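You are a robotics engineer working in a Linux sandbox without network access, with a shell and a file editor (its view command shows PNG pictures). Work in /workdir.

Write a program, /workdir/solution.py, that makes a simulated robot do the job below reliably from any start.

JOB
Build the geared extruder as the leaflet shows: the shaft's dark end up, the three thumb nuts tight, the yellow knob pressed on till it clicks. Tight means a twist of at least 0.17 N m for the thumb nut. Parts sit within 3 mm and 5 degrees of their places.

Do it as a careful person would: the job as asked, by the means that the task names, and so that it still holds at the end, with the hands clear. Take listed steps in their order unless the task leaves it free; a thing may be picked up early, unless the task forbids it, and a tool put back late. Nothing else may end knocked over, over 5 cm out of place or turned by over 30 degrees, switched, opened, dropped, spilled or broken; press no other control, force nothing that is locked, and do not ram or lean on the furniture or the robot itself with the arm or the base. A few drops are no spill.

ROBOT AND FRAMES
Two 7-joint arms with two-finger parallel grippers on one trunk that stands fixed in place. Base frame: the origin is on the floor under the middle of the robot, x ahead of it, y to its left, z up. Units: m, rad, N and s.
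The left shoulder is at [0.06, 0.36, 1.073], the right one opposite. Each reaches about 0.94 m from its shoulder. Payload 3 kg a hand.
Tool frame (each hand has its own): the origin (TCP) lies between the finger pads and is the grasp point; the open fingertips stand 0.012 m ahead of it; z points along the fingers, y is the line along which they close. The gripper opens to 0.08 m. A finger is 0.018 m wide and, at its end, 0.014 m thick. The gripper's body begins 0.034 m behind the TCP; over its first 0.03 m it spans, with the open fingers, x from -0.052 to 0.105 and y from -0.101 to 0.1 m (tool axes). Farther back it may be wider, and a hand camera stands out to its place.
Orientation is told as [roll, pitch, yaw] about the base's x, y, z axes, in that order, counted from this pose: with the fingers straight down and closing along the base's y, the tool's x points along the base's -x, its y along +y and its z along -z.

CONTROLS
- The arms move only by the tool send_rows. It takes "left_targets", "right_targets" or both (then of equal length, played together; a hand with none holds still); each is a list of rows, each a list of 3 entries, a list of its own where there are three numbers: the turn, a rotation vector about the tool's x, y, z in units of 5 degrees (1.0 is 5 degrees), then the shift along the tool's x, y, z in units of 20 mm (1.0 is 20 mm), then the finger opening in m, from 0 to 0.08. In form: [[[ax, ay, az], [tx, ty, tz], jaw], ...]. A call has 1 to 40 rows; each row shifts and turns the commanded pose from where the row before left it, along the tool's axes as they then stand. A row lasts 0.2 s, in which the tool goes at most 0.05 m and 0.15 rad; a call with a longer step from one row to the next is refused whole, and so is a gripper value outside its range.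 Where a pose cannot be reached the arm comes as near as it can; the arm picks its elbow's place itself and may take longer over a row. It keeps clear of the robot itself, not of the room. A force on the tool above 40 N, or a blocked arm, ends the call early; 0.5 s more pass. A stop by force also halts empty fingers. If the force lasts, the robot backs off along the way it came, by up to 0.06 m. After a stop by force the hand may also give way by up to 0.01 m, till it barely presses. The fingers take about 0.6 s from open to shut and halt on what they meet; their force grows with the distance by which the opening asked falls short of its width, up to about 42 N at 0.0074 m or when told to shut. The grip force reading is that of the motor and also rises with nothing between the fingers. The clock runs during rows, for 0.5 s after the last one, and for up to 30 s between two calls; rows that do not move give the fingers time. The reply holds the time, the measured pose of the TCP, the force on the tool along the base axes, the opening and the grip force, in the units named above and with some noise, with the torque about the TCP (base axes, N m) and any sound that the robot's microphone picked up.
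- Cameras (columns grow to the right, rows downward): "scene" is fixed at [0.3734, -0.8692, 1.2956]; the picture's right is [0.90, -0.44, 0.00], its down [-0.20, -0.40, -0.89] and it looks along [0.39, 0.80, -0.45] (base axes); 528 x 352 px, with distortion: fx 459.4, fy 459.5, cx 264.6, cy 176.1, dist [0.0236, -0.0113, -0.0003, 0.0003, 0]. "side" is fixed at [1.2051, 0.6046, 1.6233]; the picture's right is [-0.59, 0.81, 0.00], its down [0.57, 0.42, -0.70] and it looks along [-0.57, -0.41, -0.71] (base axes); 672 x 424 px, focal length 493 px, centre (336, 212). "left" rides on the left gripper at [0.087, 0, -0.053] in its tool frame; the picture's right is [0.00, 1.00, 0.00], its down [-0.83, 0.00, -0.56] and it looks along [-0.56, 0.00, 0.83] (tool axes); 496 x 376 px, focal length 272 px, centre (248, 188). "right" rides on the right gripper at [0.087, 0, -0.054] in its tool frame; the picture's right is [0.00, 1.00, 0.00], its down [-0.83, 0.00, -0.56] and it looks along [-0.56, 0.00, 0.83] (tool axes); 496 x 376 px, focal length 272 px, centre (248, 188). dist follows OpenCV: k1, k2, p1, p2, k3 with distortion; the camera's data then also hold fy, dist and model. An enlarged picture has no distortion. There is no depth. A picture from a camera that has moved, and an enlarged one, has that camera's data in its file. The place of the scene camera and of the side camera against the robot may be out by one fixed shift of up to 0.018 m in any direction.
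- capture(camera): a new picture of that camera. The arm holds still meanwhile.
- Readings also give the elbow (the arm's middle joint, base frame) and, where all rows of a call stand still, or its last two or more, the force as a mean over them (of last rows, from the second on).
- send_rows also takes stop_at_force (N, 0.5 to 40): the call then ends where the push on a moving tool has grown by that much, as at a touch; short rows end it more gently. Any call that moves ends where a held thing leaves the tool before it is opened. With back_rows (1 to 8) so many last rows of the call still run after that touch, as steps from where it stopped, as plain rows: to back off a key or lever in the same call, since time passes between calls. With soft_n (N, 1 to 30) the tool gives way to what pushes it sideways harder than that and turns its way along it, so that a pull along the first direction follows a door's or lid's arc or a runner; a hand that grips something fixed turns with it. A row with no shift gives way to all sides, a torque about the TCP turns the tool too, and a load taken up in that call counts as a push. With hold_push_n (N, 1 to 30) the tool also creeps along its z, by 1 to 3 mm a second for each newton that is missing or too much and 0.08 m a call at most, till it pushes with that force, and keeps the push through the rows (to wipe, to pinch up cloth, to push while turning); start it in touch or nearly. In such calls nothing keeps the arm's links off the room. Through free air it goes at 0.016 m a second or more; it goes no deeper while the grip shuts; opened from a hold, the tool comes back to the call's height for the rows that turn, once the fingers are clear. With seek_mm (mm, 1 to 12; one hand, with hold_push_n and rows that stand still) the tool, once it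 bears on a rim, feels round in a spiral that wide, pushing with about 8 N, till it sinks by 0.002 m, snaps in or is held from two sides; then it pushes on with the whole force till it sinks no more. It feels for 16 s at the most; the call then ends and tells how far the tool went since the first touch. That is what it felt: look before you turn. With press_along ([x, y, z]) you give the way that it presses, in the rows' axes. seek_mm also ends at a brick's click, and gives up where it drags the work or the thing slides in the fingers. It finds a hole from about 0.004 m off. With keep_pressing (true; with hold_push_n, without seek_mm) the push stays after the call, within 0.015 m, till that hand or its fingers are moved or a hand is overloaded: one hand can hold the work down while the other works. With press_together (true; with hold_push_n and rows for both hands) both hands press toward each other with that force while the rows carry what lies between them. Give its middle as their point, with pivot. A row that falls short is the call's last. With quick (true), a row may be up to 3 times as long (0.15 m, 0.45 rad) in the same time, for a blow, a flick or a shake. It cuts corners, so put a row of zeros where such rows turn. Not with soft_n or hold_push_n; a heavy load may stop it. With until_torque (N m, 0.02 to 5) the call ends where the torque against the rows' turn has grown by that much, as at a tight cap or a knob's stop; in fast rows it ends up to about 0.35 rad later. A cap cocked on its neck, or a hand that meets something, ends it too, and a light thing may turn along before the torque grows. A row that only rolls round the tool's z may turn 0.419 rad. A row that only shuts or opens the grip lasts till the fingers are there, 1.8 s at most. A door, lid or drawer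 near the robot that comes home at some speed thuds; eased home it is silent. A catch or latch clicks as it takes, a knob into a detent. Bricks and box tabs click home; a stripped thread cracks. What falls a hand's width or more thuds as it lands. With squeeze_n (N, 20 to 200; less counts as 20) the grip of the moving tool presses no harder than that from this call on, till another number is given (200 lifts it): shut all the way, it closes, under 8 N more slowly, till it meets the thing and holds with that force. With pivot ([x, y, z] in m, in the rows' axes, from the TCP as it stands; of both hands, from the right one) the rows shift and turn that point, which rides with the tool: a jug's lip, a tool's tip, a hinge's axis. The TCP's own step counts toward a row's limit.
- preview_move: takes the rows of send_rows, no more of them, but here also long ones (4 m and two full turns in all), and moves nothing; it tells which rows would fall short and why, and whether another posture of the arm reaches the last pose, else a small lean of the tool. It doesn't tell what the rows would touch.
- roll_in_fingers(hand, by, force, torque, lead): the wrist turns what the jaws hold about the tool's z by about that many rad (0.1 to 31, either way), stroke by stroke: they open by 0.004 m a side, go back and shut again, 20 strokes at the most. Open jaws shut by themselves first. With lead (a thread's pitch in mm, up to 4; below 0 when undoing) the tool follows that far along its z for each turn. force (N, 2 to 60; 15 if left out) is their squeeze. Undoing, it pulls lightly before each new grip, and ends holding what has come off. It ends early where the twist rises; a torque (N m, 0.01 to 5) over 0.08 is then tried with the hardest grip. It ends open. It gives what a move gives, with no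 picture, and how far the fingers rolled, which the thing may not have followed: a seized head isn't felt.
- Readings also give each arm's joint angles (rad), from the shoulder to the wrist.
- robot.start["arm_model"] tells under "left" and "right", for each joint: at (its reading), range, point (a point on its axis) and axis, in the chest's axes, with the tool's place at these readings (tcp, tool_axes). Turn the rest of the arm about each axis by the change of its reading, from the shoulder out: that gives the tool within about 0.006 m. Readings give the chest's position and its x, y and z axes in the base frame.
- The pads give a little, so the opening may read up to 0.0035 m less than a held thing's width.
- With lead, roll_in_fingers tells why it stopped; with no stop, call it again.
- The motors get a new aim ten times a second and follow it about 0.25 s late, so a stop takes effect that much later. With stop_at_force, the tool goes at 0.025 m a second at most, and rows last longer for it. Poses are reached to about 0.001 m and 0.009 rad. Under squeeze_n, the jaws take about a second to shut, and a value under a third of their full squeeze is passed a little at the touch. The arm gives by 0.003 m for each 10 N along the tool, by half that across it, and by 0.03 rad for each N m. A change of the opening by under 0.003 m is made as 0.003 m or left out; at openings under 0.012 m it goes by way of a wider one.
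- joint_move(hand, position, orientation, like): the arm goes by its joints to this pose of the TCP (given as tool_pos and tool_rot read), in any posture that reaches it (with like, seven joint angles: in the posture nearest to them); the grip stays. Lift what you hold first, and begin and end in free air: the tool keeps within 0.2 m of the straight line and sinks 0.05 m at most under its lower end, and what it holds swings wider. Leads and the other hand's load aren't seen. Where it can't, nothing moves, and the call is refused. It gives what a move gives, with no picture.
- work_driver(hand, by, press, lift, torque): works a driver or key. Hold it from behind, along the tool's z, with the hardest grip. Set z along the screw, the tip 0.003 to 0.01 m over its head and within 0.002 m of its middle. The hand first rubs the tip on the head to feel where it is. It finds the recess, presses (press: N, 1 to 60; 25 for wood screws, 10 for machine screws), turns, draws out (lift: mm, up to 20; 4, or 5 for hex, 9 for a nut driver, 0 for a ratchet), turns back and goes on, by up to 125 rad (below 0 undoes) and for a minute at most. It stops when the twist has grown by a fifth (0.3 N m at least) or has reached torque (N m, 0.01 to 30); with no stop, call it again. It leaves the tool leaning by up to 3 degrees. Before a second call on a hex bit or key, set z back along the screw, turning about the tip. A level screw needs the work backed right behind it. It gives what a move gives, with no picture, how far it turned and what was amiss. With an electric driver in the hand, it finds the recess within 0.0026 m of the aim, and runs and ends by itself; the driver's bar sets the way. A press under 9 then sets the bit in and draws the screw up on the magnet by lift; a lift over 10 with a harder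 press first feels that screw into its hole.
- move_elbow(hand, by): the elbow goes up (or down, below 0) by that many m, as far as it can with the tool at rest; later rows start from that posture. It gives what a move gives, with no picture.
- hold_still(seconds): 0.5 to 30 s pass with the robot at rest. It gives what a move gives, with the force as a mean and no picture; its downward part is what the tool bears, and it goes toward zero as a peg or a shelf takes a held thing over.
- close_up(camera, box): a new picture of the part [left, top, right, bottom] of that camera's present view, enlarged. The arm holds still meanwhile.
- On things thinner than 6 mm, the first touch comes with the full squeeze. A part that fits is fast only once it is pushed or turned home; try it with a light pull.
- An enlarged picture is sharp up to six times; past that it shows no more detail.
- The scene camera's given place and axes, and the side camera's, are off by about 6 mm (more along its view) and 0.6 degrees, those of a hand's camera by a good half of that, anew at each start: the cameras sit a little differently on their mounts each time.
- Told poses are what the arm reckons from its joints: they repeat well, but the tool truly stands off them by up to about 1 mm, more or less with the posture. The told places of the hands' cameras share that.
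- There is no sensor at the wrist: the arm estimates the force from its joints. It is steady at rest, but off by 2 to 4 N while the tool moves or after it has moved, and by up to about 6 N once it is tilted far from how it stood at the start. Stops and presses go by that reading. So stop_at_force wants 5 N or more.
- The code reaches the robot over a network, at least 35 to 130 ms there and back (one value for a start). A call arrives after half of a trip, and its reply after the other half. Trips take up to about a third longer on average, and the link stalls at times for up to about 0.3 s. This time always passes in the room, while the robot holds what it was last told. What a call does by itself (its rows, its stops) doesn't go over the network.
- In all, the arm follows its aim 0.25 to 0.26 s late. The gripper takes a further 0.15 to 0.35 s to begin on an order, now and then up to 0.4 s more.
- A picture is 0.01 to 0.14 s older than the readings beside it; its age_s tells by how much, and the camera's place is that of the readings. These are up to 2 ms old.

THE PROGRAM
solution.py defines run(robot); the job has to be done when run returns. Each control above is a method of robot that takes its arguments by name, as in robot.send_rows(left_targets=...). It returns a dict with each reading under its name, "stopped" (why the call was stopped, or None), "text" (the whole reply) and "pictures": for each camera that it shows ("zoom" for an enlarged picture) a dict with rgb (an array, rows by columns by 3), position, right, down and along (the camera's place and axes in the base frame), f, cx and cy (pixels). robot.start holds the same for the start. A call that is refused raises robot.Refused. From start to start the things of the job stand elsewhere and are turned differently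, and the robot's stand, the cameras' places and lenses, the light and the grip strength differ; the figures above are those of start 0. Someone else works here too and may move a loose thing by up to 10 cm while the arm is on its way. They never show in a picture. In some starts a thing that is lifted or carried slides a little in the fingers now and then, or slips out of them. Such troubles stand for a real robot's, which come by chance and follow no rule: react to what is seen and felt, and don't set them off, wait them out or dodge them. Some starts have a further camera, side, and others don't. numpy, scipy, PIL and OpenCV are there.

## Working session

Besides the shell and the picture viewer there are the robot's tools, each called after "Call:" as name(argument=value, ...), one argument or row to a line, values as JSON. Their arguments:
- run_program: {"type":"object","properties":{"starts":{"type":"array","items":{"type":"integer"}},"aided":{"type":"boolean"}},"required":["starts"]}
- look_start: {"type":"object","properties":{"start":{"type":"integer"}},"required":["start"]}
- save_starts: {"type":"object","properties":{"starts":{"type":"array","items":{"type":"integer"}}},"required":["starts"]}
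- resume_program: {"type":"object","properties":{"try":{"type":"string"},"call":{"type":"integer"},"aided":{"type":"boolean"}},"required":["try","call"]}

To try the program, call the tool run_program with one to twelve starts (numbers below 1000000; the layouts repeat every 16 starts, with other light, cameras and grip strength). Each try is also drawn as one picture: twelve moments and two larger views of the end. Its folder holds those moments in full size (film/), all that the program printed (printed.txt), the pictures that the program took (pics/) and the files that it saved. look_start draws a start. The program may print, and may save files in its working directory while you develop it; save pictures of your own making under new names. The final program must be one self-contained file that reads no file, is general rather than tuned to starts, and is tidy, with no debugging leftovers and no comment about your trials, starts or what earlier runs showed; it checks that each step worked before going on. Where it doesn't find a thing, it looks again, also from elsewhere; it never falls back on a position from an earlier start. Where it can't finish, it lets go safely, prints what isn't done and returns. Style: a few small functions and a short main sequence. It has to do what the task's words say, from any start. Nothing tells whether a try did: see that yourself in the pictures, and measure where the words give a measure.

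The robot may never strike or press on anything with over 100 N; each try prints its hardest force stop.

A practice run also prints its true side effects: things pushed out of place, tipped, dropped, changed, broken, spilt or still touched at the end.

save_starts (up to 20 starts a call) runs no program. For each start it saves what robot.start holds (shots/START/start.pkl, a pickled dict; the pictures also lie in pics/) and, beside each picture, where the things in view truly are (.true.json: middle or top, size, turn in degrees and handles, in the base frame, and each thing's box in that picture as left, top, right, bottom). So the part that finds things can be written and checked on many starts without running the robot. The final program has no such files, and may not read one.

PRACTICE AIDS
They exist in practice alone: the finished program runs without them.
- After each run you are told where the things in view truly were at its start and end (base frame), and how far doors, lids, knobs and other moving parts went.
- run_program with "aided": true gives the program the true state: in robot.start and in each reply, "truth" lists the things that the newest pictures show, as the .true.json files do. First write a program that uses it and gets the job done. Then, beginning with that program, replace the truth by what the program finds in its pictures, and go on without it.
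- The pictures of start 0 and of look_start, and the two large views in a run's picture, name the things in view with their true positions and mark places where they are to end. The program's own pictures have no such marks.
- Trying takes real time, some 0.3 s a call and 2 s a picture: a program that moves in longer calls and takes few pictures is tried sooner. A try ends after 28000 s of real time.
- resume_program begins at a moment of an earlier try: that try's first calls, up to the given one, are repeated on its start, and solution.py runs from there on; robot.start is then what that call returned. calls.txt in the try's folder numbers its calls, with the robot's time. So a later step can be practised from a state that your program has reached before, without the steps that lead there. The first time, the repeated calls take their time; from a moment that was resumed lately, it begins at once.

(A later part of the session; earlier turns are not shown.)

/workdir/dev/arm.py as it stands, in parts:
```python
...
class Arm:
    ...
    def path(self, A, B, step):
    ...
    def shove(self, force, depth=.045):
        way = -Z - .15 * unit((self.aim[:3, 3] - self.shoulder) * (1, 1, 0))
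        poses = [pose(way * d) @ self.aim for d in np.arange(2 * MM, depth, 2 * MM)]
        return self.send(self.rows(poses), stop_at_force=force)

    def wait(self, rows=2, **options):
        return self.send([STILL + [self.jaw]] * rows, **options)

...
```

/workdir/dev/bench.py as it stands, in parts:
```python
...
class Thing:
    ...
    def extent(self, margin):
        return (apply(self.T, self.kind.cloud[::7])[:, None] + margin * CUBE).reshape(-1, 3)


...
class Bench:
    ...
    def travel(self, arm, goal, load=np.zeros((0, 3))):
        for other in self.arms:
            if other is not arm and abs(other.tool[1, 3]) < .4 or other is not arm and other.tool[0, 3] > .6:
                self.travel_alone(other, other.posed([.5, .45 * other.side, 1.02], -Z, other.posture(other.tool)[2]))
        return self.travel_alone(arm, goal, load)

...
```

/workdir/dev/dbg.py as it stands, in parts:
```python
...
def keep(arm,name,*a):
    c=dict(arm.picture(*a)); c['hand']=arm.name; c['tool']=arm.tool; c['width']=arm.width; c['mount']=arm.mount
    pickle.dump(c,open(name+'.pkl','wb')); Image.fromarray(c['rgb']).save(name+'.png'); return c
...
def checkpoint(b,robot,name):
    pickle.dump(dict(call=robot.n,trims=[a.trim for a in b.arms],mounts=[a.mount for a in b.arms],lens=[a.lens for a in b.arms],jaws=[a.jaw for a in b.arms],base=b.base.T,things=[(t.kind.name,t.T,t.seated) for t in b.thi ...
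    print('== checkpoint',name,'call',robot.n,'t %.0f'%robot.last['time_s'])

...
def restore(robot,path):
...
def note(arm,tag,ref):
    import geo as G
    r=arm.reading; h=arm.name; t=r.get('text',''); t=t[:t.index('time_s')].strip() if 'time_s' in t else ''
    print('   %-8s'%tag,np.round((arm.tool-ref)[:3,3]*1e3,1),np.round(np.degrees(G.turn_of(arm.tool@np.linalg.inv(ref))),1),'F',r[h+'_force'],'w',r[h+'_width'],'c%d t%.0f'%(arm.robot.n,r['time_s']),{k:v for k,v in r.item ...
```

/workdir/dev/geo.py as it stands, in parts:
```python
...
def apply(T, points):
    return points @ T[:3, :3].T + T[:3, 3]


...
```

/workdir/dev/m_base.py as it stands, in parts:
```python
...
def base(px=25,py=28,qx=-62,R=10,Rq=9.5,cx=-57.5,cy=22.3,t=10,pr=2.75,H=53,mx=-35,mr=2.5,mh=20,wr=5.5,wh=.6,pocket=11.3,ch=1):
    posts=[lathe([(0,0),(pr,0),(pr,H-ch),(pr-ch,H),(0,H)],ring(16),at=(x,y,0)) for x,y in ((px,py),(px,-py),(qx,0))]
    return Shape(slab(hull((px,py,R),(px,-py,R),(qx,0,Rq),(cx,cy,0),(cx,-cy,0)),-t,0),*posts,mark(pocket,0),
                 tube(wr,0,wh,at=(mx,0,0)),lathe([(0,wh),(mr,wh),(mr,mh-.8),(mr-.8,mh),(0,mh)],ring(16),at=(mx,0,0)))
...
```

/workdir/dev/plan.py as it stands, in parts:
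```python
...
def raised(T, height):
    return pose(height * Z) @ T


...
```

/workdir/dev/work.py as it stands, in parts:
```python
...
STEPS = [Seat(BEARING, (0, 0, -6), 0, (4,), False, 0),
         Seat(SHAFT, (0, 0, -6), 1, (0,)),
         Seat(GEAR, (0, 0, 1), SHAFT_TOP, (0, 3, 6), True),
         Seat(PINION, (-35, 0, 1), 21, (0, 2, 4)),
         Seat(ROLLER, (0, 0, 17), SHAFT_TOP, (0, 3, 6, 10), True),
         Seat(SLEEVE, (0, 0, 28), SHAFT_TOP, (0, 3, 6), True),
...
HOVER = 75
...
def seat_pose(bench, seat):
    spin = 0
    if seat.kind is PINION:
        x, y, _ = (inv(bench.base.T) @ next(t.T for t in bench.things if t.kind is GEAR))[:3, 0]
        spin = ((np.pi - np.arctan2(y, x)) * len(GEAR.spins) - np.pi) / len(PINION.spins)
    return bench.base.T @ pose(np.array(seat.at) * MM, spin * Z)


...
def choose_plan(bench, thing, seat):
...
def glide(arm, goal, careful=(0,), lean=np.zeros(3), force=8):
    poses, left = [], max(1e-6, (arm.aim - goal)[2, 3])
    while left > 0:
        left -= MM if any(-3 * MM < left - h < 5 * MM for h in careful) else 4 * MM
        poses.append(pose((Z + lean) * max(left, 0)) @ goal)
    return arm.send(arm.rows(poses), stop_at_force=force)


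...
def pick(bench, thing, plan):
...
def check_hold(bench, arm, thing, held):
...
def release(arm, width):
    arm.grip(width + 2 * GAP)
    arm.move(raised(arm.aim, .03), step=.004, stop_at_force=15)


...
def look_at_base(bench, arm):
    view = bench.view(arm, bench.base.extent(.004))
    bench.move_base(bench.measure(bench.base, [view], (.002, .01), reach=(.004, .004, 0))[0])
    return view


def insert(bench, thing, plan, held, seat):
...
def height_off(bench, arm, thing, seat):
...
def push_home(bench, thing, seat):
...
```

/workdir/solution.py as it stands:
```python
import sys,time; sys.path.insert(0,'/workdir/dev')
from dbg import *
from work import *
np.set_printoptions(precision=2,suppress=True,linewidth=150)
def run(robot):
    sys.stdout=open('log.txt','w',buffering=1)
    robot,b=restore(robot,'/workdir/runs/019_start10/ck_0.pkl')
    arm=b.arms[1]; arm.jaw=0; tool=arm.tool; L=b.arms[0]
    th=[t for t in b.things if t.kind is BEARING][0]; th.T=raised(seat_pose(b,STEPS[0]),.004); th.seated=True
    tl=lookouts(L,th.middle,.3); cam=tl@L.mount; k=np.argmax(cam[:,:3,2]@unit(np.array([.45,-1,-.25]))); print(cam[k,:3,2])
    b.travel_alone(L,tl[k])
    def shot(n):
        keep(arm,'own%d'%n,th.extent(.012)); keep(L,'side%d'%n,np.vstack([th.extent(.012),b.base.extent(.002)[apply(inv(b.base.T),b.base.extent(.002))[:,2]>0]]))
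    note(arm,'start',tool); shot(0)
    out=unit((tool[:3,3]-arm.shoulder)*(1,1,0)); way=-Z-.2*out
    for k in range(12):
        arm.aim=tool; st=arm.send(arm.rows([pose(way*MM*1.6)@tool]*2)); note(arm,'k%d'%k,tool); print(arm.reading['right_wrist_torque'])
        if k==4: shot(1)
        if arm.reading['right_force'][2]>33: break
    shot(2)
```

```bash
cd /workdir; cat dev/work.py; cat dev/dbg.py; cat runs/019_start10/solution.py
```

```text
from bench import *
from dbg import show, note  #D

Seat = namedtuple("Seat", "kind at entry drops on_shaft press_jaw", defaults=(False, None))
STEPS = [Seat(BEARING, (0, 0, -6), 0, (4,), False, 0),
         Seat(SHAFT, (0, 0, -6), 1, (0,)),
         Seat(GEAR, (0, 0, 1), SHAFT_TOP, (0, 3, 6), True),
         Seat(PINION, (-35, 0, 1), 21, (0, 2, 4)),
         Seat(ROLLER, (0, 0, 17), SHAFT_TOP, (0, 3, 6, 10), True),
         Seat(SLEEVE, (0, 0, 28), SHAFT_TOP, (0, 3, 6), True),
         Seat(SPACER, (-62, 0, 0), POST_TOP, (0, 3, 6)),
         Seat(IDLER, (24, 0, 0), POST_TOP, (0, 3, 6)),
         Seat(BEARING, (19.7, 0, 18.4), 27.9, (7.5,), False, .01),
         Seat(COVER, (0, 0, 36.6), POST_TOP, (0, 2, 4)),
         Seat(BEARING, (0, 0, 39.6), SHAFT_TOP, (4,), True, .013),
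         *[Seat(NUT, (*at, 45.6), POST_TOP, (5,)) for at in POSTS],
         Seat(KNOB, (0, 0, 49), SHAFT_TOP, (4,), True)]
HOVER = 75


class Trouble(Exception):
    pass


def nearest(poses, T):
    return poses[np.argmin(norm((poses - T)[:, :3, :3], axis=(1, 2)))]


def seat_pose(bench, seat):
    spin = 0
    if seat.kind is PINION:
        x, y, _ = (inv(bench.base.T) @ next(t.T for t in bench.things if t.kind is GEAR))[:3, 0]
        spin = ((np.pi - np.arctan2(y, x)) * len(GEAR.spins) - np.pi) / len(PINION.spins)
    return bench.base.T @ pose(np.array(seat.at) * MM, spin * Z)


def plan_to_seat(bench, thing, T, seat, limit=40):
    home = seat_pose(bench, seat)
    goals = np.vstack([raised(home @ thing.kind.spins, h * MM) for h in seat.drops])
    costs = np.repeat(np.linspace(0, 1.4, len(seat.drops)) ** 2, len(thing.kind.spins))
    grasps = grasps_of(thing.kind, (3.3, 3.8)) if seat.kind is BEARING else grasps_of(thing.kind)
    return best_plan(bench.arms, grasps, alike(thing.kind, T), bench.room(T[:3, 3], thing), goals, costs, bench.room(home[:3, 3], thing), limit)


def free_spot(bench, thing):
    spots = apply(bench.base.T, np.array([(x, -150, TABLE_TOP) for x in range(-160, 161, 10)]) * MM)
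    taken = np.vstack([apply(t.T, t.kind.cloud) for t in [bench.base, *bench.things] if t is not thing])
    space = norm(spots[:, None, :2] - taken[:, :2], axis=2).min(1)
    return spots[np.argmax(np.minimum(space, .05 + thing.kind.shape.radius) - .1 * abs(spots[:, 1]))]


def plan_to_table(bench, thing, spot):
    goals, costs = [], []
    for tilt, cost in [(0, 0)]:
        for sign in (1, -1)[:1 + (tilt > 0)]:
            leaning = pose(turn=np.radians(sign * tilt) * Y)
            leaning[2, 3] = -apply(leaning, thing.kind.cloud)[:, 2].min()
            goals += list(pose(spot) @ rotations(48) @ leaning)
            costs += [cost] * 48
    return best_plan(bench.arms, grasps_of(thing.kind), alike(thing.kind, thing.T), bench.room(thing.middle, thing), np.array(goals), np.array(costs), bench.room(spot, thing))


def choose_plan(bench, thing, seat):
    direct = plan_to_seat(bench, thing, thing.T, seat)
    if direct and direct.cost < 6:
        return direct, True
    spot = free_spot(bench, thing)
    later, first = plan_to_seat(bench, thing, pose(spot), seat), plan_to_table(bench, thing, spot)
    print('   costs', [p and round(float(p.cost), 1) for p in (direct, later, first)])  #D
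    if first and later and (not direct or later.cost + first.cost / 2 + 2 < direct.cost):
        return first, False
    return direct, True


def height_over(arm, goal):
    return (arm.tool - goal)[2, 3]


def glide(arm, goal, careful=(0,), lean=np.zeros(3), force=8):
    poses, left = [], max(1e-6, (arm.aim - goal)[2, 3])
    while left > 0:
        left -= MM if any(-3 * MM < left - h < 5 * MM for h in careful) else 4 * MM
        poses.append(pose((Z + lean) * max(left, 0)) @ goal)
    return arm.send(arm.rows(poses), stop_at_force=force)


def feel_round(arm, depth):
    centre, turns = arm.aim, np.sqrt(np.arange(1, 29) / 3.5)
    spiral = .9 * MM * turns[:, None] * np.c_[np.cos(2 * np.pi * turns), np.sin(2 * np.pi * turns)]
    arm.press(10)
    for stretch in np.split(spiral, 7):
        note(arm, 'feel', centre)  #D
        if arm.tool[2, 3] < depth:
            break
        arm.press(6, [pose((x, y, (arm.aim - centre)[2, 3])) @ centre for x, y in stretch])
    return arm.tool[2, 3] < depth


def slide_down(arm, goal, entry, lean, slack):
    for _ in range(4):
        glide(arm, goal, (0, entry), lean)
        note(arm, 'slid', goal)  #D
        if height_over(arm, goal) < slack:
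            return
        if not feel_round(arm, max(arm.tool[2, 3] - 3 * MM, goal[2, 3] + slack)):
            break
        if height_over(arm, goal) < slack:
            return
        goal = pose((arm.tool - goal)[:3, 3] - (Z + lean) * height_over(arm, goal)) @ goal
    raise Trouble("it does not slide on")


def pick(bench, thing, plan):
    arm, grasp = plan.arm, plan.grasp
    arm.jaw = min(.08, grasp.width + .04)
    bench.travel(arm, raised(plan.start @ grasp.tool, .04))
    thing.T, score = bench.measure(thing, [bench.view(arm, thing.extent(.008))], (.002, .002, .0007, .03, .03, .1), reach=(.007, .007, 0))
    if score < .35:
        raise Trouble("it is not where it was")
    start = nearest(alike(thing.kind, thing.T), plan.start)
    tool, room = start @ grasp.tool, bench.room(thing.middle, thing)
    jaws = np.minimum(.08, grasp.width + 2 * GAP + np.arange(4) * 2 * MM)
    arm.jaw = float(jaws[np.argmax([min(room.clearance(tool[None], jaw)[0], 2 * MM) + jaw / 100 for jaw in jaws])])
    arm.move(raised(tool, .03))
    glide(arm, tool)
    note(arm, 'at grasp', tool)  #D
    arm.grip(0)
    held = inv(arm.tool) @ start
    arm.move(raised(arm.aim, .02), step=.004, stop_at_force=25)
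    note(arm, 'lifted', tool)  #D
    if arm.width < grasp.width - .004:
        raise Trouble("the fingers missed it")
    return held


def check_hold(bench, arm, thing, held):
    thing.T = arm.tool @ held
    view = bench.view(arm, thing.extent(.008))
    thing.T = view.tool @ held
    thing.T, score = bench.measure(thing, [view], (.0006, .03), reach=(0, 0, .016))
    print('   in hand', (inv(view.tool) @ thing.T - held)[:3, 3] / MM, 'tool', (inv(view.tool) @ thing.T)[:3, 3] / MM)  #D
    return inv(view.tool) @ thing.T


def release(arm, width):
    arm.grip(width + 2 * GAP)
    arm.move(raised(arm.aim, .03), step=.004, stop_at_force=15)


def set_down(bench, thing, plan, held):
    arm = plan.arm
    bench.travel(arm, raised(plan.goal, .02) @ inv(held), apply(held, thing.kind.cloud))
    glide(arm, raised(plan.goal, -.0005) @ inv(held))
    thing.T = arm.tool @ held
    release(arm, plan.grasp.width)


def look_at_base(bench, arm):
    view = bench.view(arm, bench.base.extent(.004))
    bench.move_base(bench.measure(bench.base, [view], (.002, .01), reach=(.004, .004, 0))[0])
    return view


def insert(bench, thing, plan, held, seat):
    arm, local = plan.arm, inv(bench.base.T) @ plan.goal
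    bench.travel(arm, raised(plan.goal, HOVER * MM - local[2, 3]) @ inv(held), apply(held, thing.kind.cloud))
    held = check_hold(bench, arm, thing, held)
    view = look_at_base(bench, arm)
    goal, entry = bench.base.T @ local, seat.entry * MM - local[2, 3]
    lean = np.zeros(3)
    if seat.on_shaft:
        shaft = next(t for t in bench.things if t.kind is SHAFT)
        shaft.T = bench.measure(shaft, [view], (.0002, .03))[0]
        lean = (apply(shaft.T, SHAFT.height * Z) - apply(bench.base.T, SHAFT_TOP * MM * Z)) * (1, 1, 0) / entry
        print('   shaft lean', lean * entry / MM)  #D
    tool = goal @ inv(held)
    slide_down(arm, tool, entry, lean, .9 * MM if seat.kind is BEARING else 2 * MM)
    thing.T, thing.seated = raised(goal, seat.at[2] * MM - local[2, 3]), True
    return held


def height_off(bench, arm, thing, seat):
    arm.move(raised(arm.aim, max(0, bench.base.T[2, 3] + .088 - arm.aim[2, 3])))
    arm.jaw = min(.08, arm.jaw + .03)
    arm.wait(3)
    view = look_at_base(bench, arm)
    guesses = tilts(thing.T, (14,) if seat.press_jaw == 0 else (), about=thing.kind.shape.middle)
    T, score = bench.measure(thing, [view], (.0005, .0005, .002, .04, .04, .1), reach=(0, 0, .03), guesses=guesses)
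    print('   seated at', (inv(bench.base.T) @ T)[:3, 3] / MM - seat.at)  #D
    return T


def push_home(bench, thing, seat):
    top = raised(seat_pose(bench, seat), thing.kind.height)
    pitches = np.radians(PITCHES)
    pokes = np.array([pose(turn=p * Y) @ FINGERS_DOWN @ pose(-np.array([-5 * np.sign(p), 0, 12.4]) * MM) for p in pitches])
    tools = (top @ rotations(48)[:, None] @ pokes).reshape(-1, 4, 4)
    room = bench.room(top[:3, 3], thing)
    options = [(*room.cheapest(arm, raised(tools, 3 * MM), seat.press_jaw, np.tile((pitches / .12) ** 2, 48), 40), arm) for arm in bench.arms]
    cost, k, arm = min(options, key=lambda option: option[0])
    local = inv(bench.base.T) @ tools[k]
    print('   push', arm.name, 'cost %.1f' % cost, 'pitch', PITCHES[k % len(PITCHES)])  #D
    arm.jaw = .05
    bench.travel(arm, raised(tools[k], .04))
    look_at_base(bench, arm)
    tool = bench.base.T @ local
    arm.grip(seat.press_jaw)
    glide(arm, raised(tool, 4 * MM))
    arm.shove(28)
    note(arm, 'pushed', tool)  #D
    arm.move(raised(arm.aim, .04), step=.008)
    return arm


def swept(axis, tool, angles):
    return [axis @ pose(turn=a * Z) @ inv(axis) @ tool for a in angles]


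def widest_stroke(bench, thing, seat, arms):
    home, step = pose(seat_pose(bench, seat)[:3, 3], thing.T[:3, :3]), 2 * np.pi / 36
    room, best = bench.room(thing.middle, thing), (-np.inf,)
    for grasp, arm in product(grasps_of(NUT, (10,))[:50], arms):
        tools = home @ rotations(36) @ grasp.tool
        free = arm.strain(tools) < .8
        if free.any():
            free[free] = room.clearance(tools[free], grasp.width + 6 * MM) > 2 * MM
        for first in range(0, 36, 3):
            span = (np.argmin(np.r_[np.roll(free, -first), False]) - 1) // 3 * 3
            best = max(best, (min(span, 21) - grasp.cost, arm, tools[(first + span) % 36], span * step, grasp), key=lambda b: b[0])
    return best[1:]


def mount(bench, seat):
    thing = min((t for t in bench.things if t.kind is seat.kind and not t.seated), key=lambda t: norm(t.middle - bench.base.middle))
    while True:
        plan, direct = choose_plan(bench, thing, seat)
        G = plan.grasp.tool; tl = inv(bench.base.T) @ plan.goal @ G  #D
        print(thing.kind.name, 'direct' if direct else 'staging', plan.arm.name, 'cost %.1f' % plan.cost, 'pitch %.0f' % np.degrees(np.arctan2(G[2, 0], -G[2, 2])), 'tcp', G[:3, 3] / MM, 'z %.1f' % ((inv(bench.base.T) @ plan.goal)[2, 3] / MM), 'closing %.0f' % np.degrees(np.arctan2(tl[1, 1], tl[0, 1])), 'call', plan.arm.robot.n)  #D
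        held = pick(bench, thing, plan)
        if direct:
            break
        set_down(bench, thing, plan, held)
    arm = plan.arm
    held = insert(bench, thing, plan, held, seat)
    if seat.kind in (NUT, KNOB):
        return thing, plan, held
    release(arm, plan.grasp.width)
    T = height_off(bench, arm, thing, seat)
    if seat.press_jaw is not None:
        T = height_off(bench, push_home(bench, thing, seat), thing, seat)
    if thing.kind is GEAR:
        thing.T = T
import os
for k in ('OMP_NUM_THREADS','OPENBLAS_NUM_THREADS'): os.environ[k]='1'
import sys; sys.path.insert(0,'/workdir/dev')
import pickle, numpy as np, cv2
from PIL import Image
def load(n): return pickle.load(open(n+'.pkl','rb'))
def camT(c):
    from scipy.spatial.transform import Rotation
    T=np.eye(4); T[:3,:3]=Rotation.from_matrix(np.c_[c['right'],c['down'],c['along']]).as_matrix(); T[:3,3]=c['position']; return T
def overlay(view,items,s=2,gain=1.3,rot=True,text=None,others=()):
    im=cv2.resize(np.clip(view.rgb*float(gain),0,255).astype('u1'),None,fx=s,fy=s,interpolation=cv2.INTER_CUBIC)
    for j,(shape,T) in enumerate(items):
        k,uv,al,w=view.outline(shape,T,others)[:4]
        for p in uv: cv2.circle(im,tuple(np.round(((p+.5)*s-.5)*16).astype(int)),int(8*s**.7),[(255,0,255),(0,255,0),(0,128,255)][j%3],-1,cv2.LINE_AA,4)
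    im=np.ascontiguousarray(im[::-1,::-1]) if rot else im
    if text: cv2.putText(im,text,(4,16),0,.55,(0,0,0),3); cv2.putText(im,text,(4,16),0,.55,(255,255,255),1)
    return im
def tile(ims,out='/workdir/pics/a.png',cols=3):
    w=max(i.shape[1] for i in ims); h=max(i.shape[0] for i in ims)
    W=np.zeros((h*((len(ims)+cols-1)//cols),w*cols,3),'u1')
    for k,i in enumerate(ims): W[h*(k//cols):h*(k//cols)+i.shape[0],w*(k%cols):w*(k%cols)+i.shape[1]]=i
    Image.fromarray(W).save(out)
def tune(G,build,params,views,Ts,fixed=(),rounds=6,blurs=(.5,.5,.3,.3,.2,.2,.12,.12,.12,.12),pose_spread=(.004,.05)):
    """refine the dimensions of a parametric shape; every view has its own pose"""
    params=dict(params); free=[k for k in params if k not in fixed]
    for blur in blurs:
        S=build(**params); n=len(free); A=np.eye(n)/(1.)**2; b=np.zeros(n); D=[]
        from scipy.spatial import cKDTree
        for key in free:
            S2=build(**{**params,key:params[key]+.02})
            _,i=cKDTree(np.c_[S2.points,S2.tangents*1e-3,S2.n1*1e-3,S2.n2*1e-3]).query(np.c_[S.points,S.tangents*1e-3,S.n1*1e-3,S.n2*1e-3])
            d=S2.points[i]-S.points; d-=S.tangents*np.sum(d*S.tangents,1)[:,None]; d[np.linalg.norm(d,axis=1)>1e-4]=0
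            D.append(d/.02)
        D=np.array(D); keep=[]; sc=[]
        for v,T in zip(views,Ts):
            k=v.outline(S,T)[0]; J,m,w,hit,tot=G.normal_terms(v,S,T,blur*1e-3)[:5]; sc.append(hit/tot)
            Jp=np.einsum('pnk,nk->np',D[:,k]@T[:3,:3].T,J[:,:3])
            H=J.T@(J*w[:,None])+np.diag(np.repeat(pose_spread,3)**-2.); B=J.T@(Jp*w[:,None]); g=J.T@(w*m); Hi=np.linalg.inv(H)
            A+=Jp.T@(Jp*w[:,None])-B.T@Hi@B; b+=Jp.T@(w*m)-B.T@Hi@g; keep.append((Hi,B,g))
        x=np.linalg.solve(A,b)
        for j,key in enumerate(free): params[key]+=x[j]
        Ts=[G.nudged(T,Hi@(g-B@x)) for T,(Hi,B,g) in zip(Ts,keep)]
    sd=np.sqrt(np.diag(np.linalg.inv(A)))
    print({k:'%.2f(%.2f)'%(params[k],s) for k,s in zip(free,sd)},np.round(sc,2))
    return params,Ts
def keep(arm,name,*a):
    c=dict(arm.picture(*a)); c['hand']=arm.name; c['tool']=arm.tool; c['width']=arm.width; c['mount']=arm.mount
    pickle.dump(c,open(name+'.pkl','wb')); Image.fromarray(c['rgb']).save(name+'.png'); return c
def show(arm,tag=''):
    r=arm.reading; h=arm.name
    print(tag,'t%.0f'%r['time_s'],np.round(np.array(r[h+'_tool_pos'])*1e3,1),r[h+'_tool_rot'],'F',r[h+'_force'],'T',r[h+'_wrist_torque'],'w',r[h+'_width'],r[h+'_grasp_force'],r['stopped'] or '')
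COUNT=[0]
def trace(thing,views,T,score,others=(),tag=''):
    import geo as G
    COUNT[0]+=1; v=views[-1]; v.others=others
    name='f%03d_%s'%(COUNT[0],thing.kind.name.split()[-1])
    print('    %s score %.2f moved %s turned %s at %s tilt %.1f'%(name,score,np.round((T-thing.T)[:3,3]*1e3,2),np.round(np.degrees(G.turn_of(T@np.linalg.inv(thing.T))),1),np.round(T[:3,3]*1e3,1),np.degrees(np.arccos(min(1,T[2,2])))))
    Image.fromarray(overlay(v,[(thing.kind.shape,T)],s=1,text=name+' %.2f'%score,others=others)).save(name+'.jpg',quality=90)
class Spy:
    def __init__(s,robot,verbose=True): s.robot=robot; s.start=robot.start; s.Refused=robot.Refused; s.n=0; s.last=robot.start; s.verbose=verbose
    def __getattr__(s,name):
        def f(**kw):
            r=getattr(s.robot,name)(**kw); s.n+=1
            if 'time_s' in r: s.last=r
            if 'time_s' in r:
                ex=[l for l in r['text'].splitlines() if not l.startswith(('time_s','left_','right_','chest','stopped','left j','right j','stops so far')) and name!='close_up']
                if ex: print('    [call %d says: %s]'%(s.n,' | '.join(ex)[:300]))
            if r.get('stopped'): print('    [call %d stopped: %s]'%(s.n,r['stopped'].replace('the force on the tool changed by as much as was asked','force').split('; the commanded')[0]))
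            return r
        return f
def checkpoint(b,robot,name):
    pickle.dump(dict(call=robot.n,trims=[a.trim for a in b.arms],mounts=[a.mount for a in b.arms],lens=[a.lens for a in b.arms],jaws=[a.jaw for a in b.arms],base=b.base.T,things=[(t.kind.name,t.T,t.seated) for t in b.things],last=robot.last),open('ck_%s.pkl'%name,'wb'))
    print('== checkpoint',name,'call',robot.n,'t %.0f'%robot.last['time_s'])

cv2.setNumThreads(1)
def restore(robot,path):
    import work as W
    c=pickle.load(open(path,'rb')); robot=Spy(robot); robot.n=c['call']
    st=dict(c['last']); st.update({k:v for k,v in robot.start.items() if k!='pictures'}); s0=pickle.load(open('/workdir/shots/0/start.pkl','rb'))
    st['arm_model']=s0['arm_model']; st['pictures']=dict(zip(('left','right'),c['lens'])); robot.start=robot.last=st
    b=W.Bench(robot); K={k.name:k for k in W.KINDS}
    for a,t,m,j in zip(b.arms,c['trims'],c['mounts'],c['jaws']): a.trim,a.mount,a.jaw=t,m,j
    b.base=W.Thing(W.BASE,c['base'])
    for n,T,s in c['things']: t=W.Thing(K[n],T); t.seated=s; b.things.append(t)
    return robot,b

def note(arm,tag,ref):
    import geo as G
    r=arm.reading; h=arm.name; t=r.get('text',''); t=t[:t.index('time_s')].strip() if 'time_s' in t else ''
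    print('   %-8s'%tag,np.round((arm.tool-ref)[:3,3]*1e3,1),np.round(np.degrees(G.turn_of(arm.tool@np.linalg.inv(ref))),1),'F',r[h+'_force'],'w',r[h+'_width'],'c%d t%.0f'%(arm.robot.n,r['time_s']),{k:v for k,v in r.items() if 'sound' in k} or '')
import sys,time; sys.path.insert(0,'/workdir/dev')
from dbg import *
from work import *
from truthy import rough,NAMES
np.set_printoptions(precision=2,suppress=True,linewidth=150)
def run(robot):
    sys.stdout=open('log.txt','w',buffering=1)
    robot=Spy(robot); b=Bench(robot)
    L=robot.start['truth']; L=L['things'] if isinstance(L,dict) else L
    b.things=[Thing(*rough(t)) for t in L if t['name'] in NAMES and t['name']!='extruder base']
    cover=[t for t in b.things if t.kind is COVER][0]; b.base=Thing(BASE,pose([.795,cover.T[1,3]+.228,.798],-np.pi/2*Z))
    for a in b.arms[::-1]: b.calibrate(a)
    for i,seat in enumerate(STEPS[:11]):
        checkpoint(b,robot,i); print('wall',time.strftime('%X'),'cpu %.0f'%time.process_time())
        try: mount(b,seat)
        except Trouble as e: print('TROUBLE',e); return
    checkpoint(b,robot,i+1)
```

View /workdir/pics/leaflet.png

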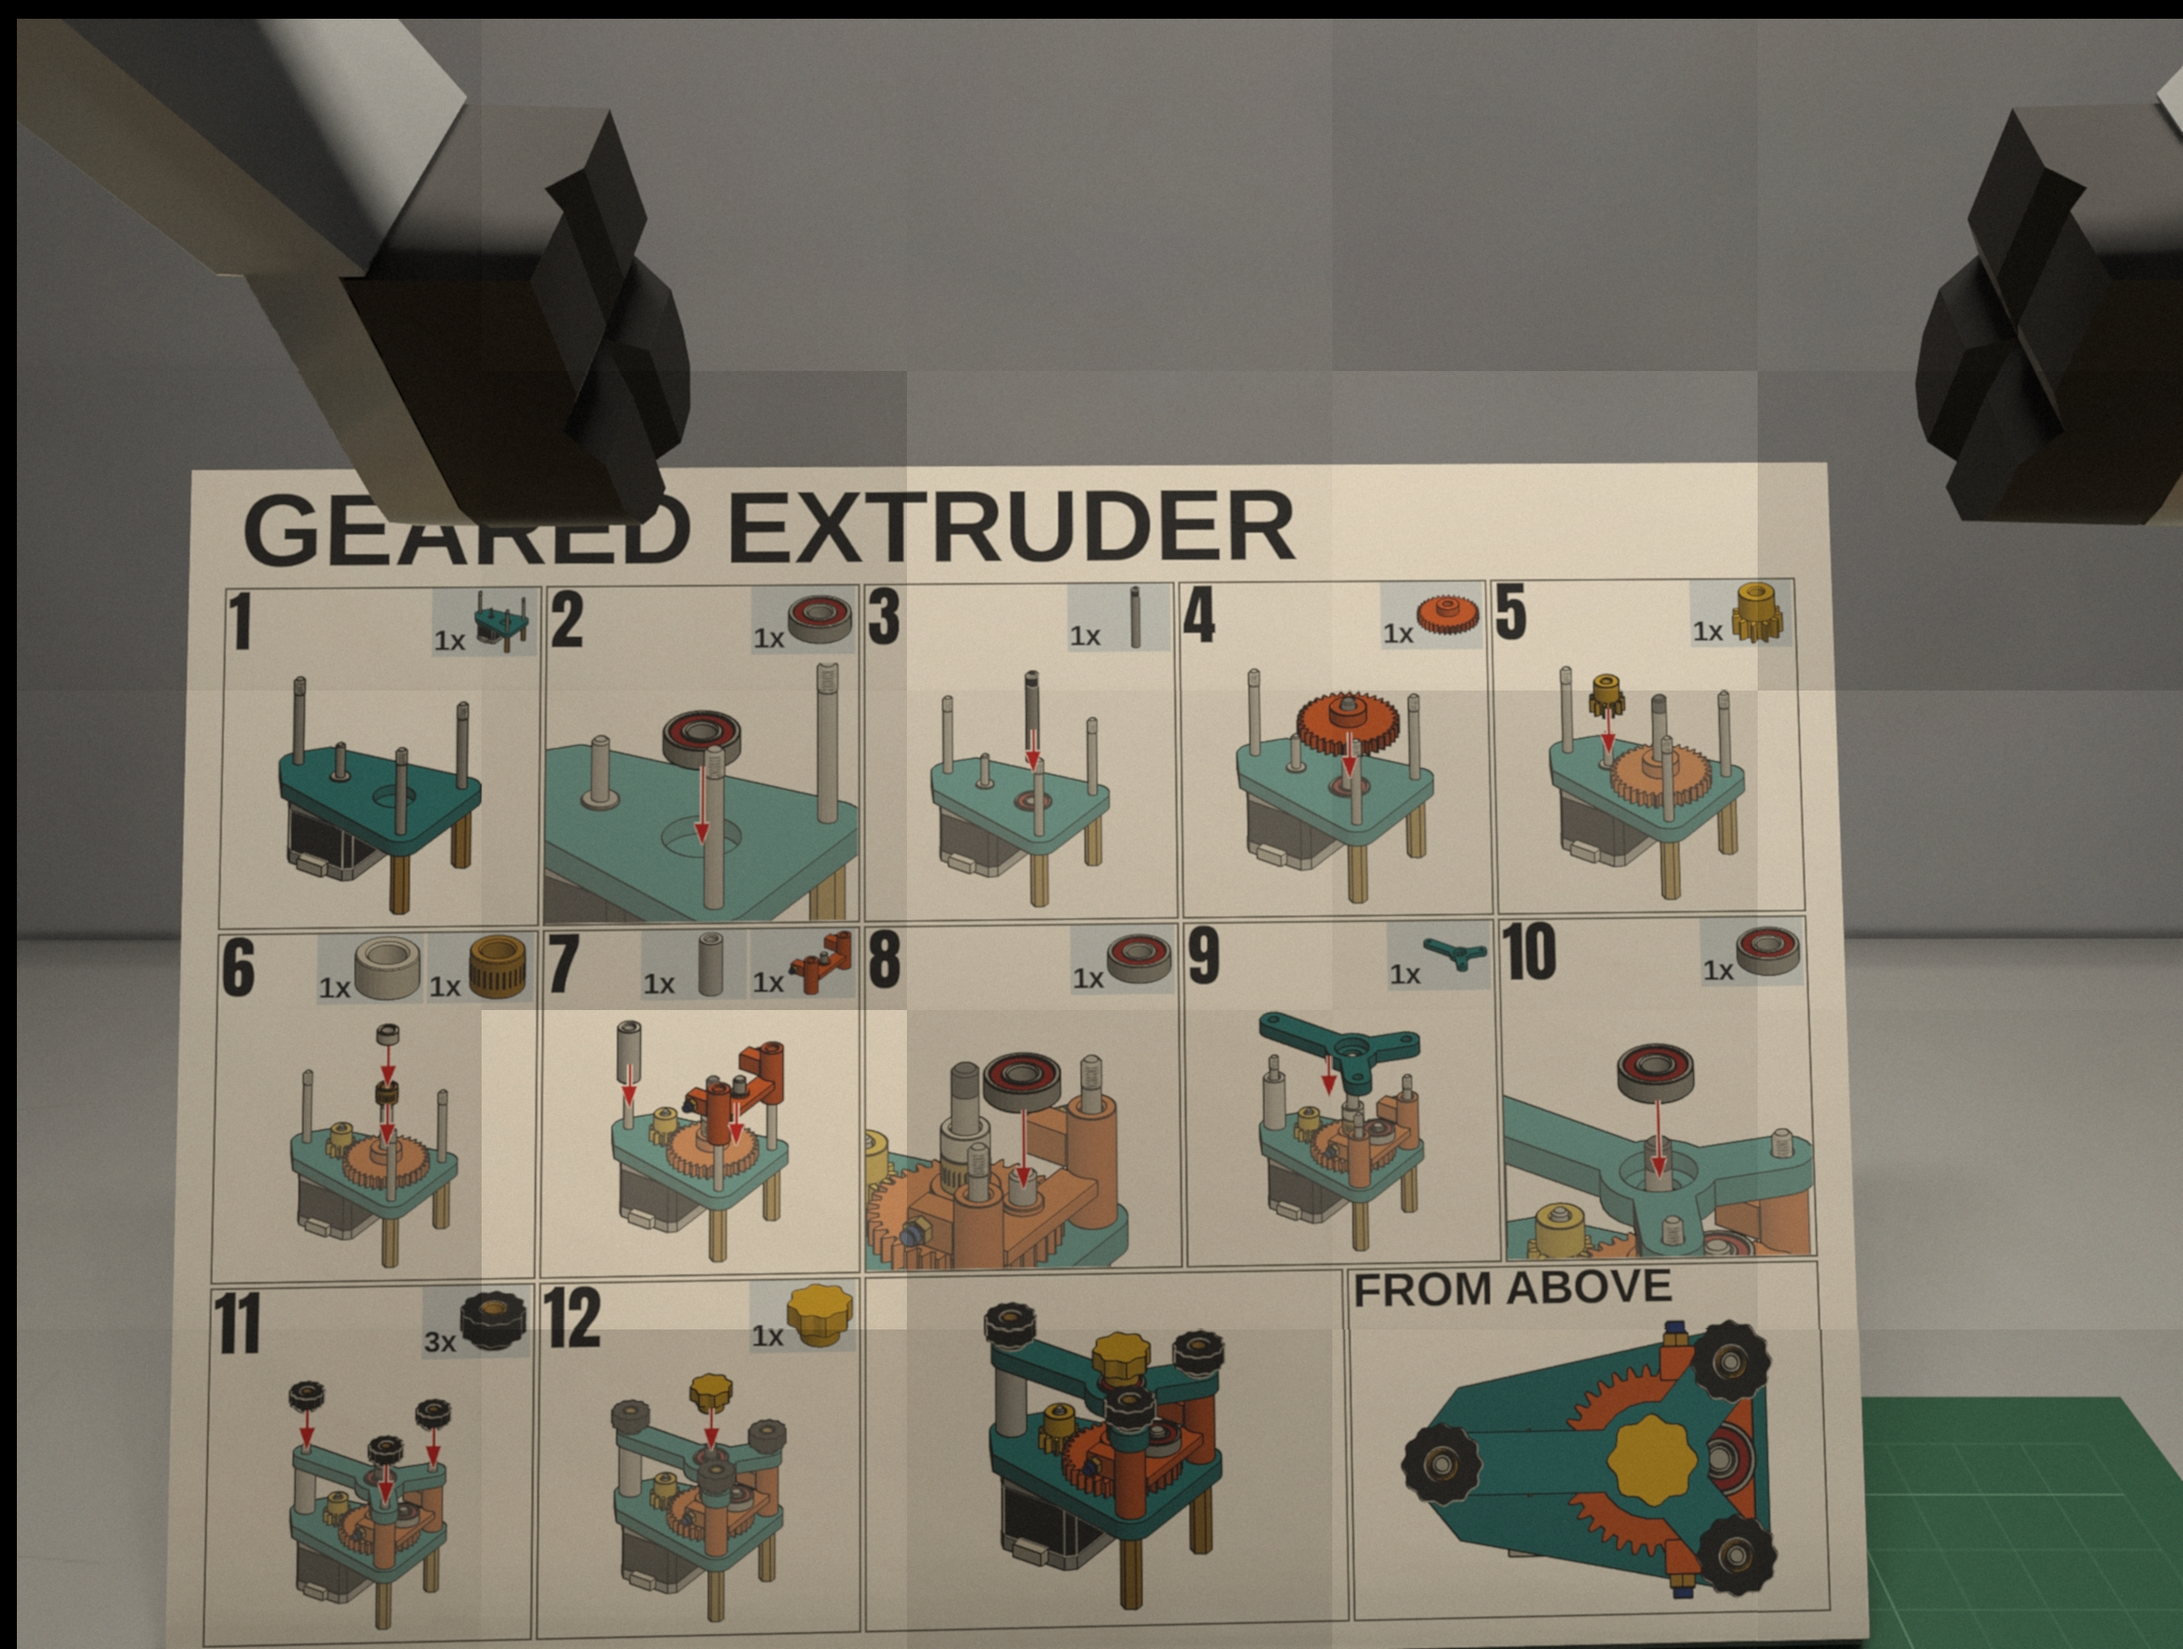

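```bash
cd /workdir; ls runs runs/019_start10 | head -120; dev/lg 019_start10 "checkpoint 9" | tail -40; cat dev/truthy.py dev/t_plan.py; cat /tmp/t.py; cat dev/lg
```

```text
runs:
002_start0
003_start0
004_start0
005_start1
006_start8
007_start8
008_start0
008_start13
008_start6
009_start7
010_start7
010_start8
011_start7
012_start7
013_start7
014_start7
014_start8
015_start8
016_start10
016_start8
017_start10
018_start10
019_start10
019_start7
019_start8
020_start10

runs/019_start10:
calls.txt
ck_0.pkl
ck_1.pkl
ck_10.pkl
ck_2.pkl
ck_3.pkl
ck_4.pkl
ck_5.pkl
ck_6.pkl
ck_7.pkl
ck_8.pkl
ck_9.pkl
f001_base.jpg
f002_base.jpg
f003_base.jpg
f004_base.jpg
f005_base.jpg
f006_base.jpg
f007_base.jpg
f008_base.jpg
f009_base.jpg
f010_base.jpg
f011_bearing.jpg
f012_bearing.jpg
f013_base.jpg
f014_base.jpg
f015_bearing.jpg
f016_base.jpg
f017_base.jpg
f018_bearing.jpg
f019_shaft.jpg
f020_shaft.jpg
f021_base.jpg
f022_base.jpg
f023_shaft.jpg
f024_gear.jpg
f025_gear.jpg
f026_base.jpg
f027_shaft.jpg
f028_base.jpg
f029_gear.jpg
f030_pinion.jpg
f031_pinion.jpg
f032_base.jpg
f033_base.jpg
f034_pinion.jpg
f035_roller.jpg
f036_roller.jpg
f037_base.jpg
f038_shaft.jpg
f039_base.jpg
f040_roller.jpg
f041_sleeve.jpg
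f042_sleeve.jpg
f043_base.jpg
f044_shaft.jpg
f045_base.jpg
f046_sleeve.jpg
f047_spacer.jpg
f048_spacer.jpg
f049_base.jpg
f050_base.jpg
f051_spacer.jpg
f052_bridge.jpg
f053_bridge.jpg
f054_base.jpg
f055_base.jpg
f056_bridge.jpg
f057_bearing.jpg
f058_bearing.jpg
f059_bearing.jpg
f060_base.jpg
f061_base.jpg
f062_bearing.jpg
f063_cover.jpg
f064_cover.jpg
f065_base.jpg
f066_base.jpg
f067_cover.jpg
f068_bearing.jpg
f069_bearing.jpg
f070_base.jpg
f071_shaft.jpg
film
film.png
log.txt
pics
printed.txt
solution.py
== checkpoint 9 call 189 t 348
cover direct right cost 2.7 pitch -16 tcp [-27.58 -0. 12.8 ] z 36.6 closing -90 call 189
 f063_cover score 0.79 moved [ 0.63 -0.77 0.03] tilt 0.1
 lifted [ 0.3 -1. 19.9] [0.1 0. 0.2] F [-2.6, 2.4, -1.2] w 0.017 c195 t359 
 f064_cover score 0.75 moved [ 0.47 -0.04 0.32] tilt 0.2
 in hand [-0.05 -0.47 -0.32] tool [29.87 0.19 4.73]
 slid [ 0.6 -0.5 0.2] [-0.2 -0. -0.2] F [-2.2, 2.8, 1.9] w 0.017 c199 t367 
 f067_cover score 0.82 moved [ 0.68 -0.15 -0.02] tilt 0.2
 seated at [ 0.16 0.67 -0.03]
== checkpoint 10 call 203 t 372
 costs [7.0, 5.0, 2.4]
bearing direct left cost 7.0 pitch -22 tcp [ 0.92 0. 17.17] z 43.6 closing 142 call 203
 f068_bearing score 0.64 moved [-0.33 -1.31 -0.43] tilt 0.6
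 lifted [ 0.5 0.5 19.5] [ 0.1 0.1 -0.1] F [-2.2, -0.9, -1.3] w 0.0204 c210 t387 
 f069_bearing score 0.76 moved [-0.08 -0.24 0.17] tilt 0.4
 in hand [-0.14 -0.24 -0.12] tool [ 6.85 -0.13 15.22]
 f071_shaft score 0.71 moved [-0.01 0. -0.03] tilt 0.3
 shaft lean [-0.14 -0.11 -0. ]
 slid [ 0.9 -0.1 10.7] [-0. 0. -0.1] F [1.1, -0.6, 0.1] w 0.0204 c214 t395 
 feel [ 0.9 -0.3 -0.2] [-0.1 -0.3 0.1] F [1.6, -0.7, 9.7] w 0.0204 c215 t396 
 feel [ 0.4 0.2 -0.2] [-0.2 -0.2 0.1] F [0.7, 0.0, 5.5] w 0.0204 c216 t398 
 feel [-1.1 0.2 -0.5] [0.1 0.1 0.1] F [-0.6, 0.2, 5.2] w 0.0204 c217 t399 
 feel [ 0.9 -1. -0.9] [0.1 0.1 0.1] F [-0.2, -0.7, 5.5] w 0.0204 c218 t400 
 feel [ 1.7 1.3 -1.6] [0.1 0.1 0.1] F [1.0, -0.5, 6.3] w 0.0204 c219 t402 
 feel [-1.7 1.7 -1.8] [ 0.1 0.1 -0. ] F [1.5, -0.5, 5.1] w 0.0204 c220 t403 
 feel [-1.8 -1.6 -2.1] [ 0.1 0.2 -0. ] F [0.5, 0.4, 7.1] w 0.0204 c221 t404 
TROUBLE it does not slide on
import json,glob,pickle
from plan import *
NAMES={'sealed bearing':BEARING,'drive shaft':SHAFT,'large gear':GEAR,'pinion':PINION,'brass drive roller':ROLLER,'nylon sleeve':SLEEVE,'idler bridge':IDLER,'long spacer':SPACER,'bearing cover':COVER,'thumb nut':NUT,'feed knob':KNOB,'extruder base':BASE}
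def layout(s):
    T={}
    for f in glob.glob(f'/workdir/shots/{s%16}/pics/*.true.json'):
        for t in json.load(open(f))['things']: T[(t['name'],tuple(t['centre']))]=t
    return [t for t in T.values() if t['name'] in NAMES]
def rough(t):
    k=NAMES[t['name']]; R=pose(turn=np.radians(t['yaw'])*Z)
    m=k.shape.middle if k is not BASE else np.array([-.019,0,.002])
    return k,pose(np.array(t['centre'])-R[:3,:3]@m,R[:3,:3])
class Robot:
    def __init__(s,n): s.start=pickle.load(open(f'/workdir/shots/{n%16}/start.pkl','rb'))
import sys,time
from dbg import *
from work import *
from truthy import *
np.set_printoptions(precision=1,suppress=True,linewidth=150)
def world(s):
    b=Bench(Robot(s)); L=layout(s)
    b.things=[Thing(*rough(t)) for t in L if t['name']!='extruder base']
    cover=[t for t in b.things if t.kind is COVER][0]; b.base=Thing(BASE,pose([.795,cover.T[1,3]+.228,.798],-np.pi/2*Z)); return b
if __name__=='__main__':
  for s in map(int,sys.argv[1:]):
    b=world(s); print('layout',s,b.base.T[:3,3])
    for seat in STEPS:
        thing=min((t for t in b.things if t.kind is seat.kind and not t.seated), key=lambda t: norm(t.middle - b.base.middle)); t0=time.time()
        for _ in range(3):
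            plan,direct=choose_plan(b,thing,seat)
            if not plan: print(thing.kind.name,'NO PLAN'); break
            G=plan.grasp.tool; tl=inv(b.base.T)@plan.goal@G
            print('%-13s'%thing.kind.name,'direct' if direct else 'staging',plan.arm.name,'cost %.1f'%plan.cost,'g %.1f'%plan.grasp.cost,'pitch %.0f'%np.degrees(np.arctan2(G[2,0],-G[2,2])),'tcp',G[:3,3]/MM,'z %.1f'%((inv(b.base.T)@plan.goal)[2,3]/MM),'closing %.0f'%np.degrees(np.arctan2(tl[1,1],tl[0,1])),'%.1fs'%(time.time()-t0))
            thing.T=plan.goal
            if direct: break
        thing.T=seat_pose(b,seat); thing.seated=True
import sys; sys.path.insert(0,'/workdir/dev')
from t_plan import *
for s in (7,8,10,9,0):
    b=world(s); print('layout',s,b.base.T[:3,3]/MM)
    for seat in STEPS:
        thing=min((t for t in b.things if t.kind is seat.kind and not t.seated), key=lambda t: norm(t.middle - b.base.middle))
        thing.T=seat_pose(b,seat); thing.seated=True; t0=time.time()
        if seat.kind is NUT:
            arm,tool,span,g=widest_stroke(b,thing,seat,b.arms); G=g.tool
            print(' nut',seat.at,arm.name,np.degrees(span),'pitch %.0f'%np.degrees(np.arctan2(G[2,0],-G[2,2])),'cost %.1f'%g.cost,'%.1fs'%(time.time()-t0))
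        if seat.press_jaw is not None:
            top = raised(seat_pose(b, seat), thing.kind.height); pitches = np.radians(PITCHES)
            pokes = np.array([pose(turn=p * Y) @ FINGERS_DOWN @ pose(-np.array([-5 * np.sign(p), 0, 12.4]) * MM) for p in pitches])
            tools = (top @ rotations(48)[:, None] @ pokes).reshape(-1, 4, 4); room = b.room(top[:3, 3], thing)
            for arm in b.arms:
                c,k=room.cheapest(arm, raised(tools, 3 * MM), seat.press_jaw, np.tile((pitches / .12) ** 2, 48), 40)
                if k is not None: tl=inv(b.base.T)@tools[k]; print(' push',seat.at,arm.name,'%.1f'%c,PITCHES[k%len(PITCHES)],'closing %.0f'%np.degrees(np.arctan2(tl[1,1],tl[0,1])),'gap at home %.1f'%(room.clearance(tools[k][None],seat.press_jaw)[0]/MM))
#!/bin/bash
# compact log view: lg RUN [from-pattern]
sed -n "/${2:-checkpoint 0 }/,\$p" /workdir/runs/$1/log.txt | grep -v "_base score 0.[6-9]\|^wall\|at grasp\|stopped: stopped in row\|stops so far" | sed 's/ turned \[[^]]*\] at \[[^]]*\]//; s/  */ /g' | cut -c1-170
```

```bash
cd /workdir; tail -5 runs/019_start10/calls.txt | cut -c1-250; cat runs/020_start10/solution.py; head -3 runs/020_start10/calls.txt | cut -c1-200; tail -2 runs/020_start10/calls.txt | cut -c1-200; cat runs/020_start10/log.txt | tail -30
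```

```text
218 400.3 s send_rows
219 401.6 s send_rows
220 403.0 s send_rows
221 404.4 s send_rows
222 405.8 s send_rows
import sys,time; sys.path.insert(0,'/workdir/dev')
from dbg import *
from work import *
np.set_printoptions(precision=2,suppress=True,linewidth=150)
def run(robot):
    sys.stdout=open('log.txt','w',buffering=1)
    robot,b=restore(robot,'/workdir/runs/019_start10/ck_0.pkl')
    arm=b.arms[1]; arm.jaw=0; tool=arm.tool; L=b.arms[0]
    th=[t for t in b.things if t.kind is BEARING][0]; th.T=raised(seat_pose(b,STEPS[0]),.004); th.seated=True
    tl=lookouts(L,th.middle,.3); cam=tl@L.mount; k=np.argmax(cam[:,:3,2]@unit(np.array([.45,-1,-.25]))); print(cam[k,:3,2])
    b.travel_alone(L,tl[k])
    def shot(n):
        keep(arm,'own%d'%n,th.extent(.012)); keep(L,'side%d'%n,np.vstack([th.extent(.012),b.base.extent(.002)[apply(inv(b.base.T),b.base.extent(.002))[:,2]>0]]))
    note(arm,'start',tool); shot(0)
    out=unit((tool[:3,3]-arm.shoulder)*(1,1,0)); way=-Z-.2*out
    for k in range(12):
        arm.aim=tool; st=arm.send(arm.rows([pose(way*MM*1.6)@tool]*2)); note(arm,'k%d'%k,tool); print(arm.reading['right_wrist_torque'])
        if k==4: shot(1)
        if arm.reading['right_force'][2]>33: break
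    shot(2)
1 2.4 s send_rows
2 5.2 s send_rows
3 5.3 s close_up
51 73.8 s close_up
52 74.0 s close_up
[ 0.41 -0.7  -0.59]
   start    [0. 0. 0.] [-0. -0.  0.] F [0.0, 1.2, 3.3] w 0.0204 c23 t58 
   k0       [ 0.   0.1 -0.8] [ 0.1 -0.1  0.1] F [0.9, 2.4, 3.7] w 0.0204 c26 t62 
[-0.25, -0.19, -0.04]
   k1       [ 0.   0.1 -0.8] [ 0.1 -0.1  0.1] F [0.3, 2.0, 5.4] w 0.0204 c27 t64 
[-0.22, -0.2, -0.05]
   k2       [-0.1  0.1 -0.8] [ 0.1 -0.2  0.1] F [0.4, 0.7, 8.3] w 0.0204 c28 t64 
[-0.25, -0.16, -0.04]
   k3       [-0.1  0.1 -0.9] [ 0.1 -0.4 -0. ] F [-0.9, 0.1, 11.3] w 0.0204 c29 t66 
[-0.25, -0.14, -0.03]
   k4       [-0.1  0.1 -0.9] [ 0.2 -0.5 -0. ] F [0.9, 1.5, 12.3] w 0.0204 c30 t66 
[-0.23, -0.19, -0.05]
   k5       [-0.1  0.1 -0.9] [ 0.2 -0.5 -0. ] F [-0.4, 1.0, 15.1] w 0.0204 c33 t68 
[-0.25, -0.17, -0.04]
   k6       [-0.1  0.2 -1.2] [ 0.1 -0.7  0. ] F [-1.8, 0.4, 18.6] w 0.0204 c34 t69 
[-0.34, -0.15, -0.09]
   k7       [-0.1  0.2 -1.2] [-0.  -0.7  0. ] F [-2.9, -0.4, 20.8] w 0.0204 c35 t70 
[-0.39, -0.11, -0.08]
   k8       [-0.1  0.2 -1.3] [-0.  -0.7  0. ] F [-1.1, 1.0, 22.9] w 0.0204 c36 t71 
[-0.4, -0.12, -0.1]
   k9       [-0.1  0.2 -1.3] [ 0.  -0.8  0. ] F [-2.0, 0.8, 24.4] w 0.0204 c37 t72 
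[-0.4, -0.08, -0.09]
   k10      [-0.1  0.2 -1.3] [ 0.  -0.8  0. ] F [-3.5, 0.0, 27.6] w 0.0204 c38 t73 
[-0.42, -0.06, -0.09]
   k11      [-0.1  0.2 -1.3] [ 0.1 -0.9  0. ] F [-1.5, 1.3, 28.4] w 0.0204 c39 t74 
[-0.4, -0.01, -0.08]
```

```bash
cd /workdir; cat > solution.py <<'E'
import sys,time; sys.path.insert(0,'/workdir/dev')
from dbg import *
from work import *
np.set_printoptions(precision=2,suppress=True,linewidth=150)
def run(robot):
    sys.stdout=open('log.txt','w',buffering=1)
    robot,b=restore(robot,'/workdir/runs/019_start10/ck_10.pkl'); robot.n=222
    arm=b.arms[0]; arm.jaw=0; seat=STEPS[10]
    thing=[t for t in b.things if t.kind is BEARING and not t.seated][0]
    t0=arm.tool; note(arm,'start',t0)
    arm.shove(22); note(arm,'shoved',t0)
    arm.wait(3); note(arm,'rest',t0)
    release(arm,.022); note(arm,'released',t0)
    thing.T=seat_pose(b,seat); thing.seated=True
    height_off(b,arm,thing,seat)
    height_off(b,push_home(b,thing,seat),thing,seat)
    checkpoint(b,robot,11)
    seat=STEPS[11]
    thing = min((t for t in b.things if t.kind is seat.kind and not t.seated), key=lambda t: norm(t.middle - b.base.middle))
    plan,direct=choose_plan(b,thing,seat); G=plan.grasp.tool
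    print(direct,plan.arm.name,plan.cost,'pitch %.0f' % np.degrees(np.arctan2(G[2, 0], -G[2, 2])), 'tcp', G[:3, 3] / MM)
    held=pick(b,thing,plan); arm=plan.arm
    local=inv(b.base.T)@plan.goal
    b.travel(arm, raised(plan.goal, HOVER * MM - local[2, 3]) @ inv(held), apply(held, thing.kind.cloud))
    held = check_hold(b, arm, thing, held); look_at_base(b,arm)
    goal=raised(b.base.T@local,45.6*MM-local[2,3]); tool=goal@inv(held)
    pickle.dump((held,goal,arm.name),open('nut.pkl','wb'))
    thing.T=goal; thing.seated=True
    checkpoint(b,robot,12)
    glide(arm,tool,(0,3*MM,7*MM),force=5); note(arm,'down',tool); print(arm.reading['text'])
    arm.wait(3); note(arm,'rest',tool)
    keep(arm,'nut',thing.extent(.015))
E
```

```text
(no output)
```

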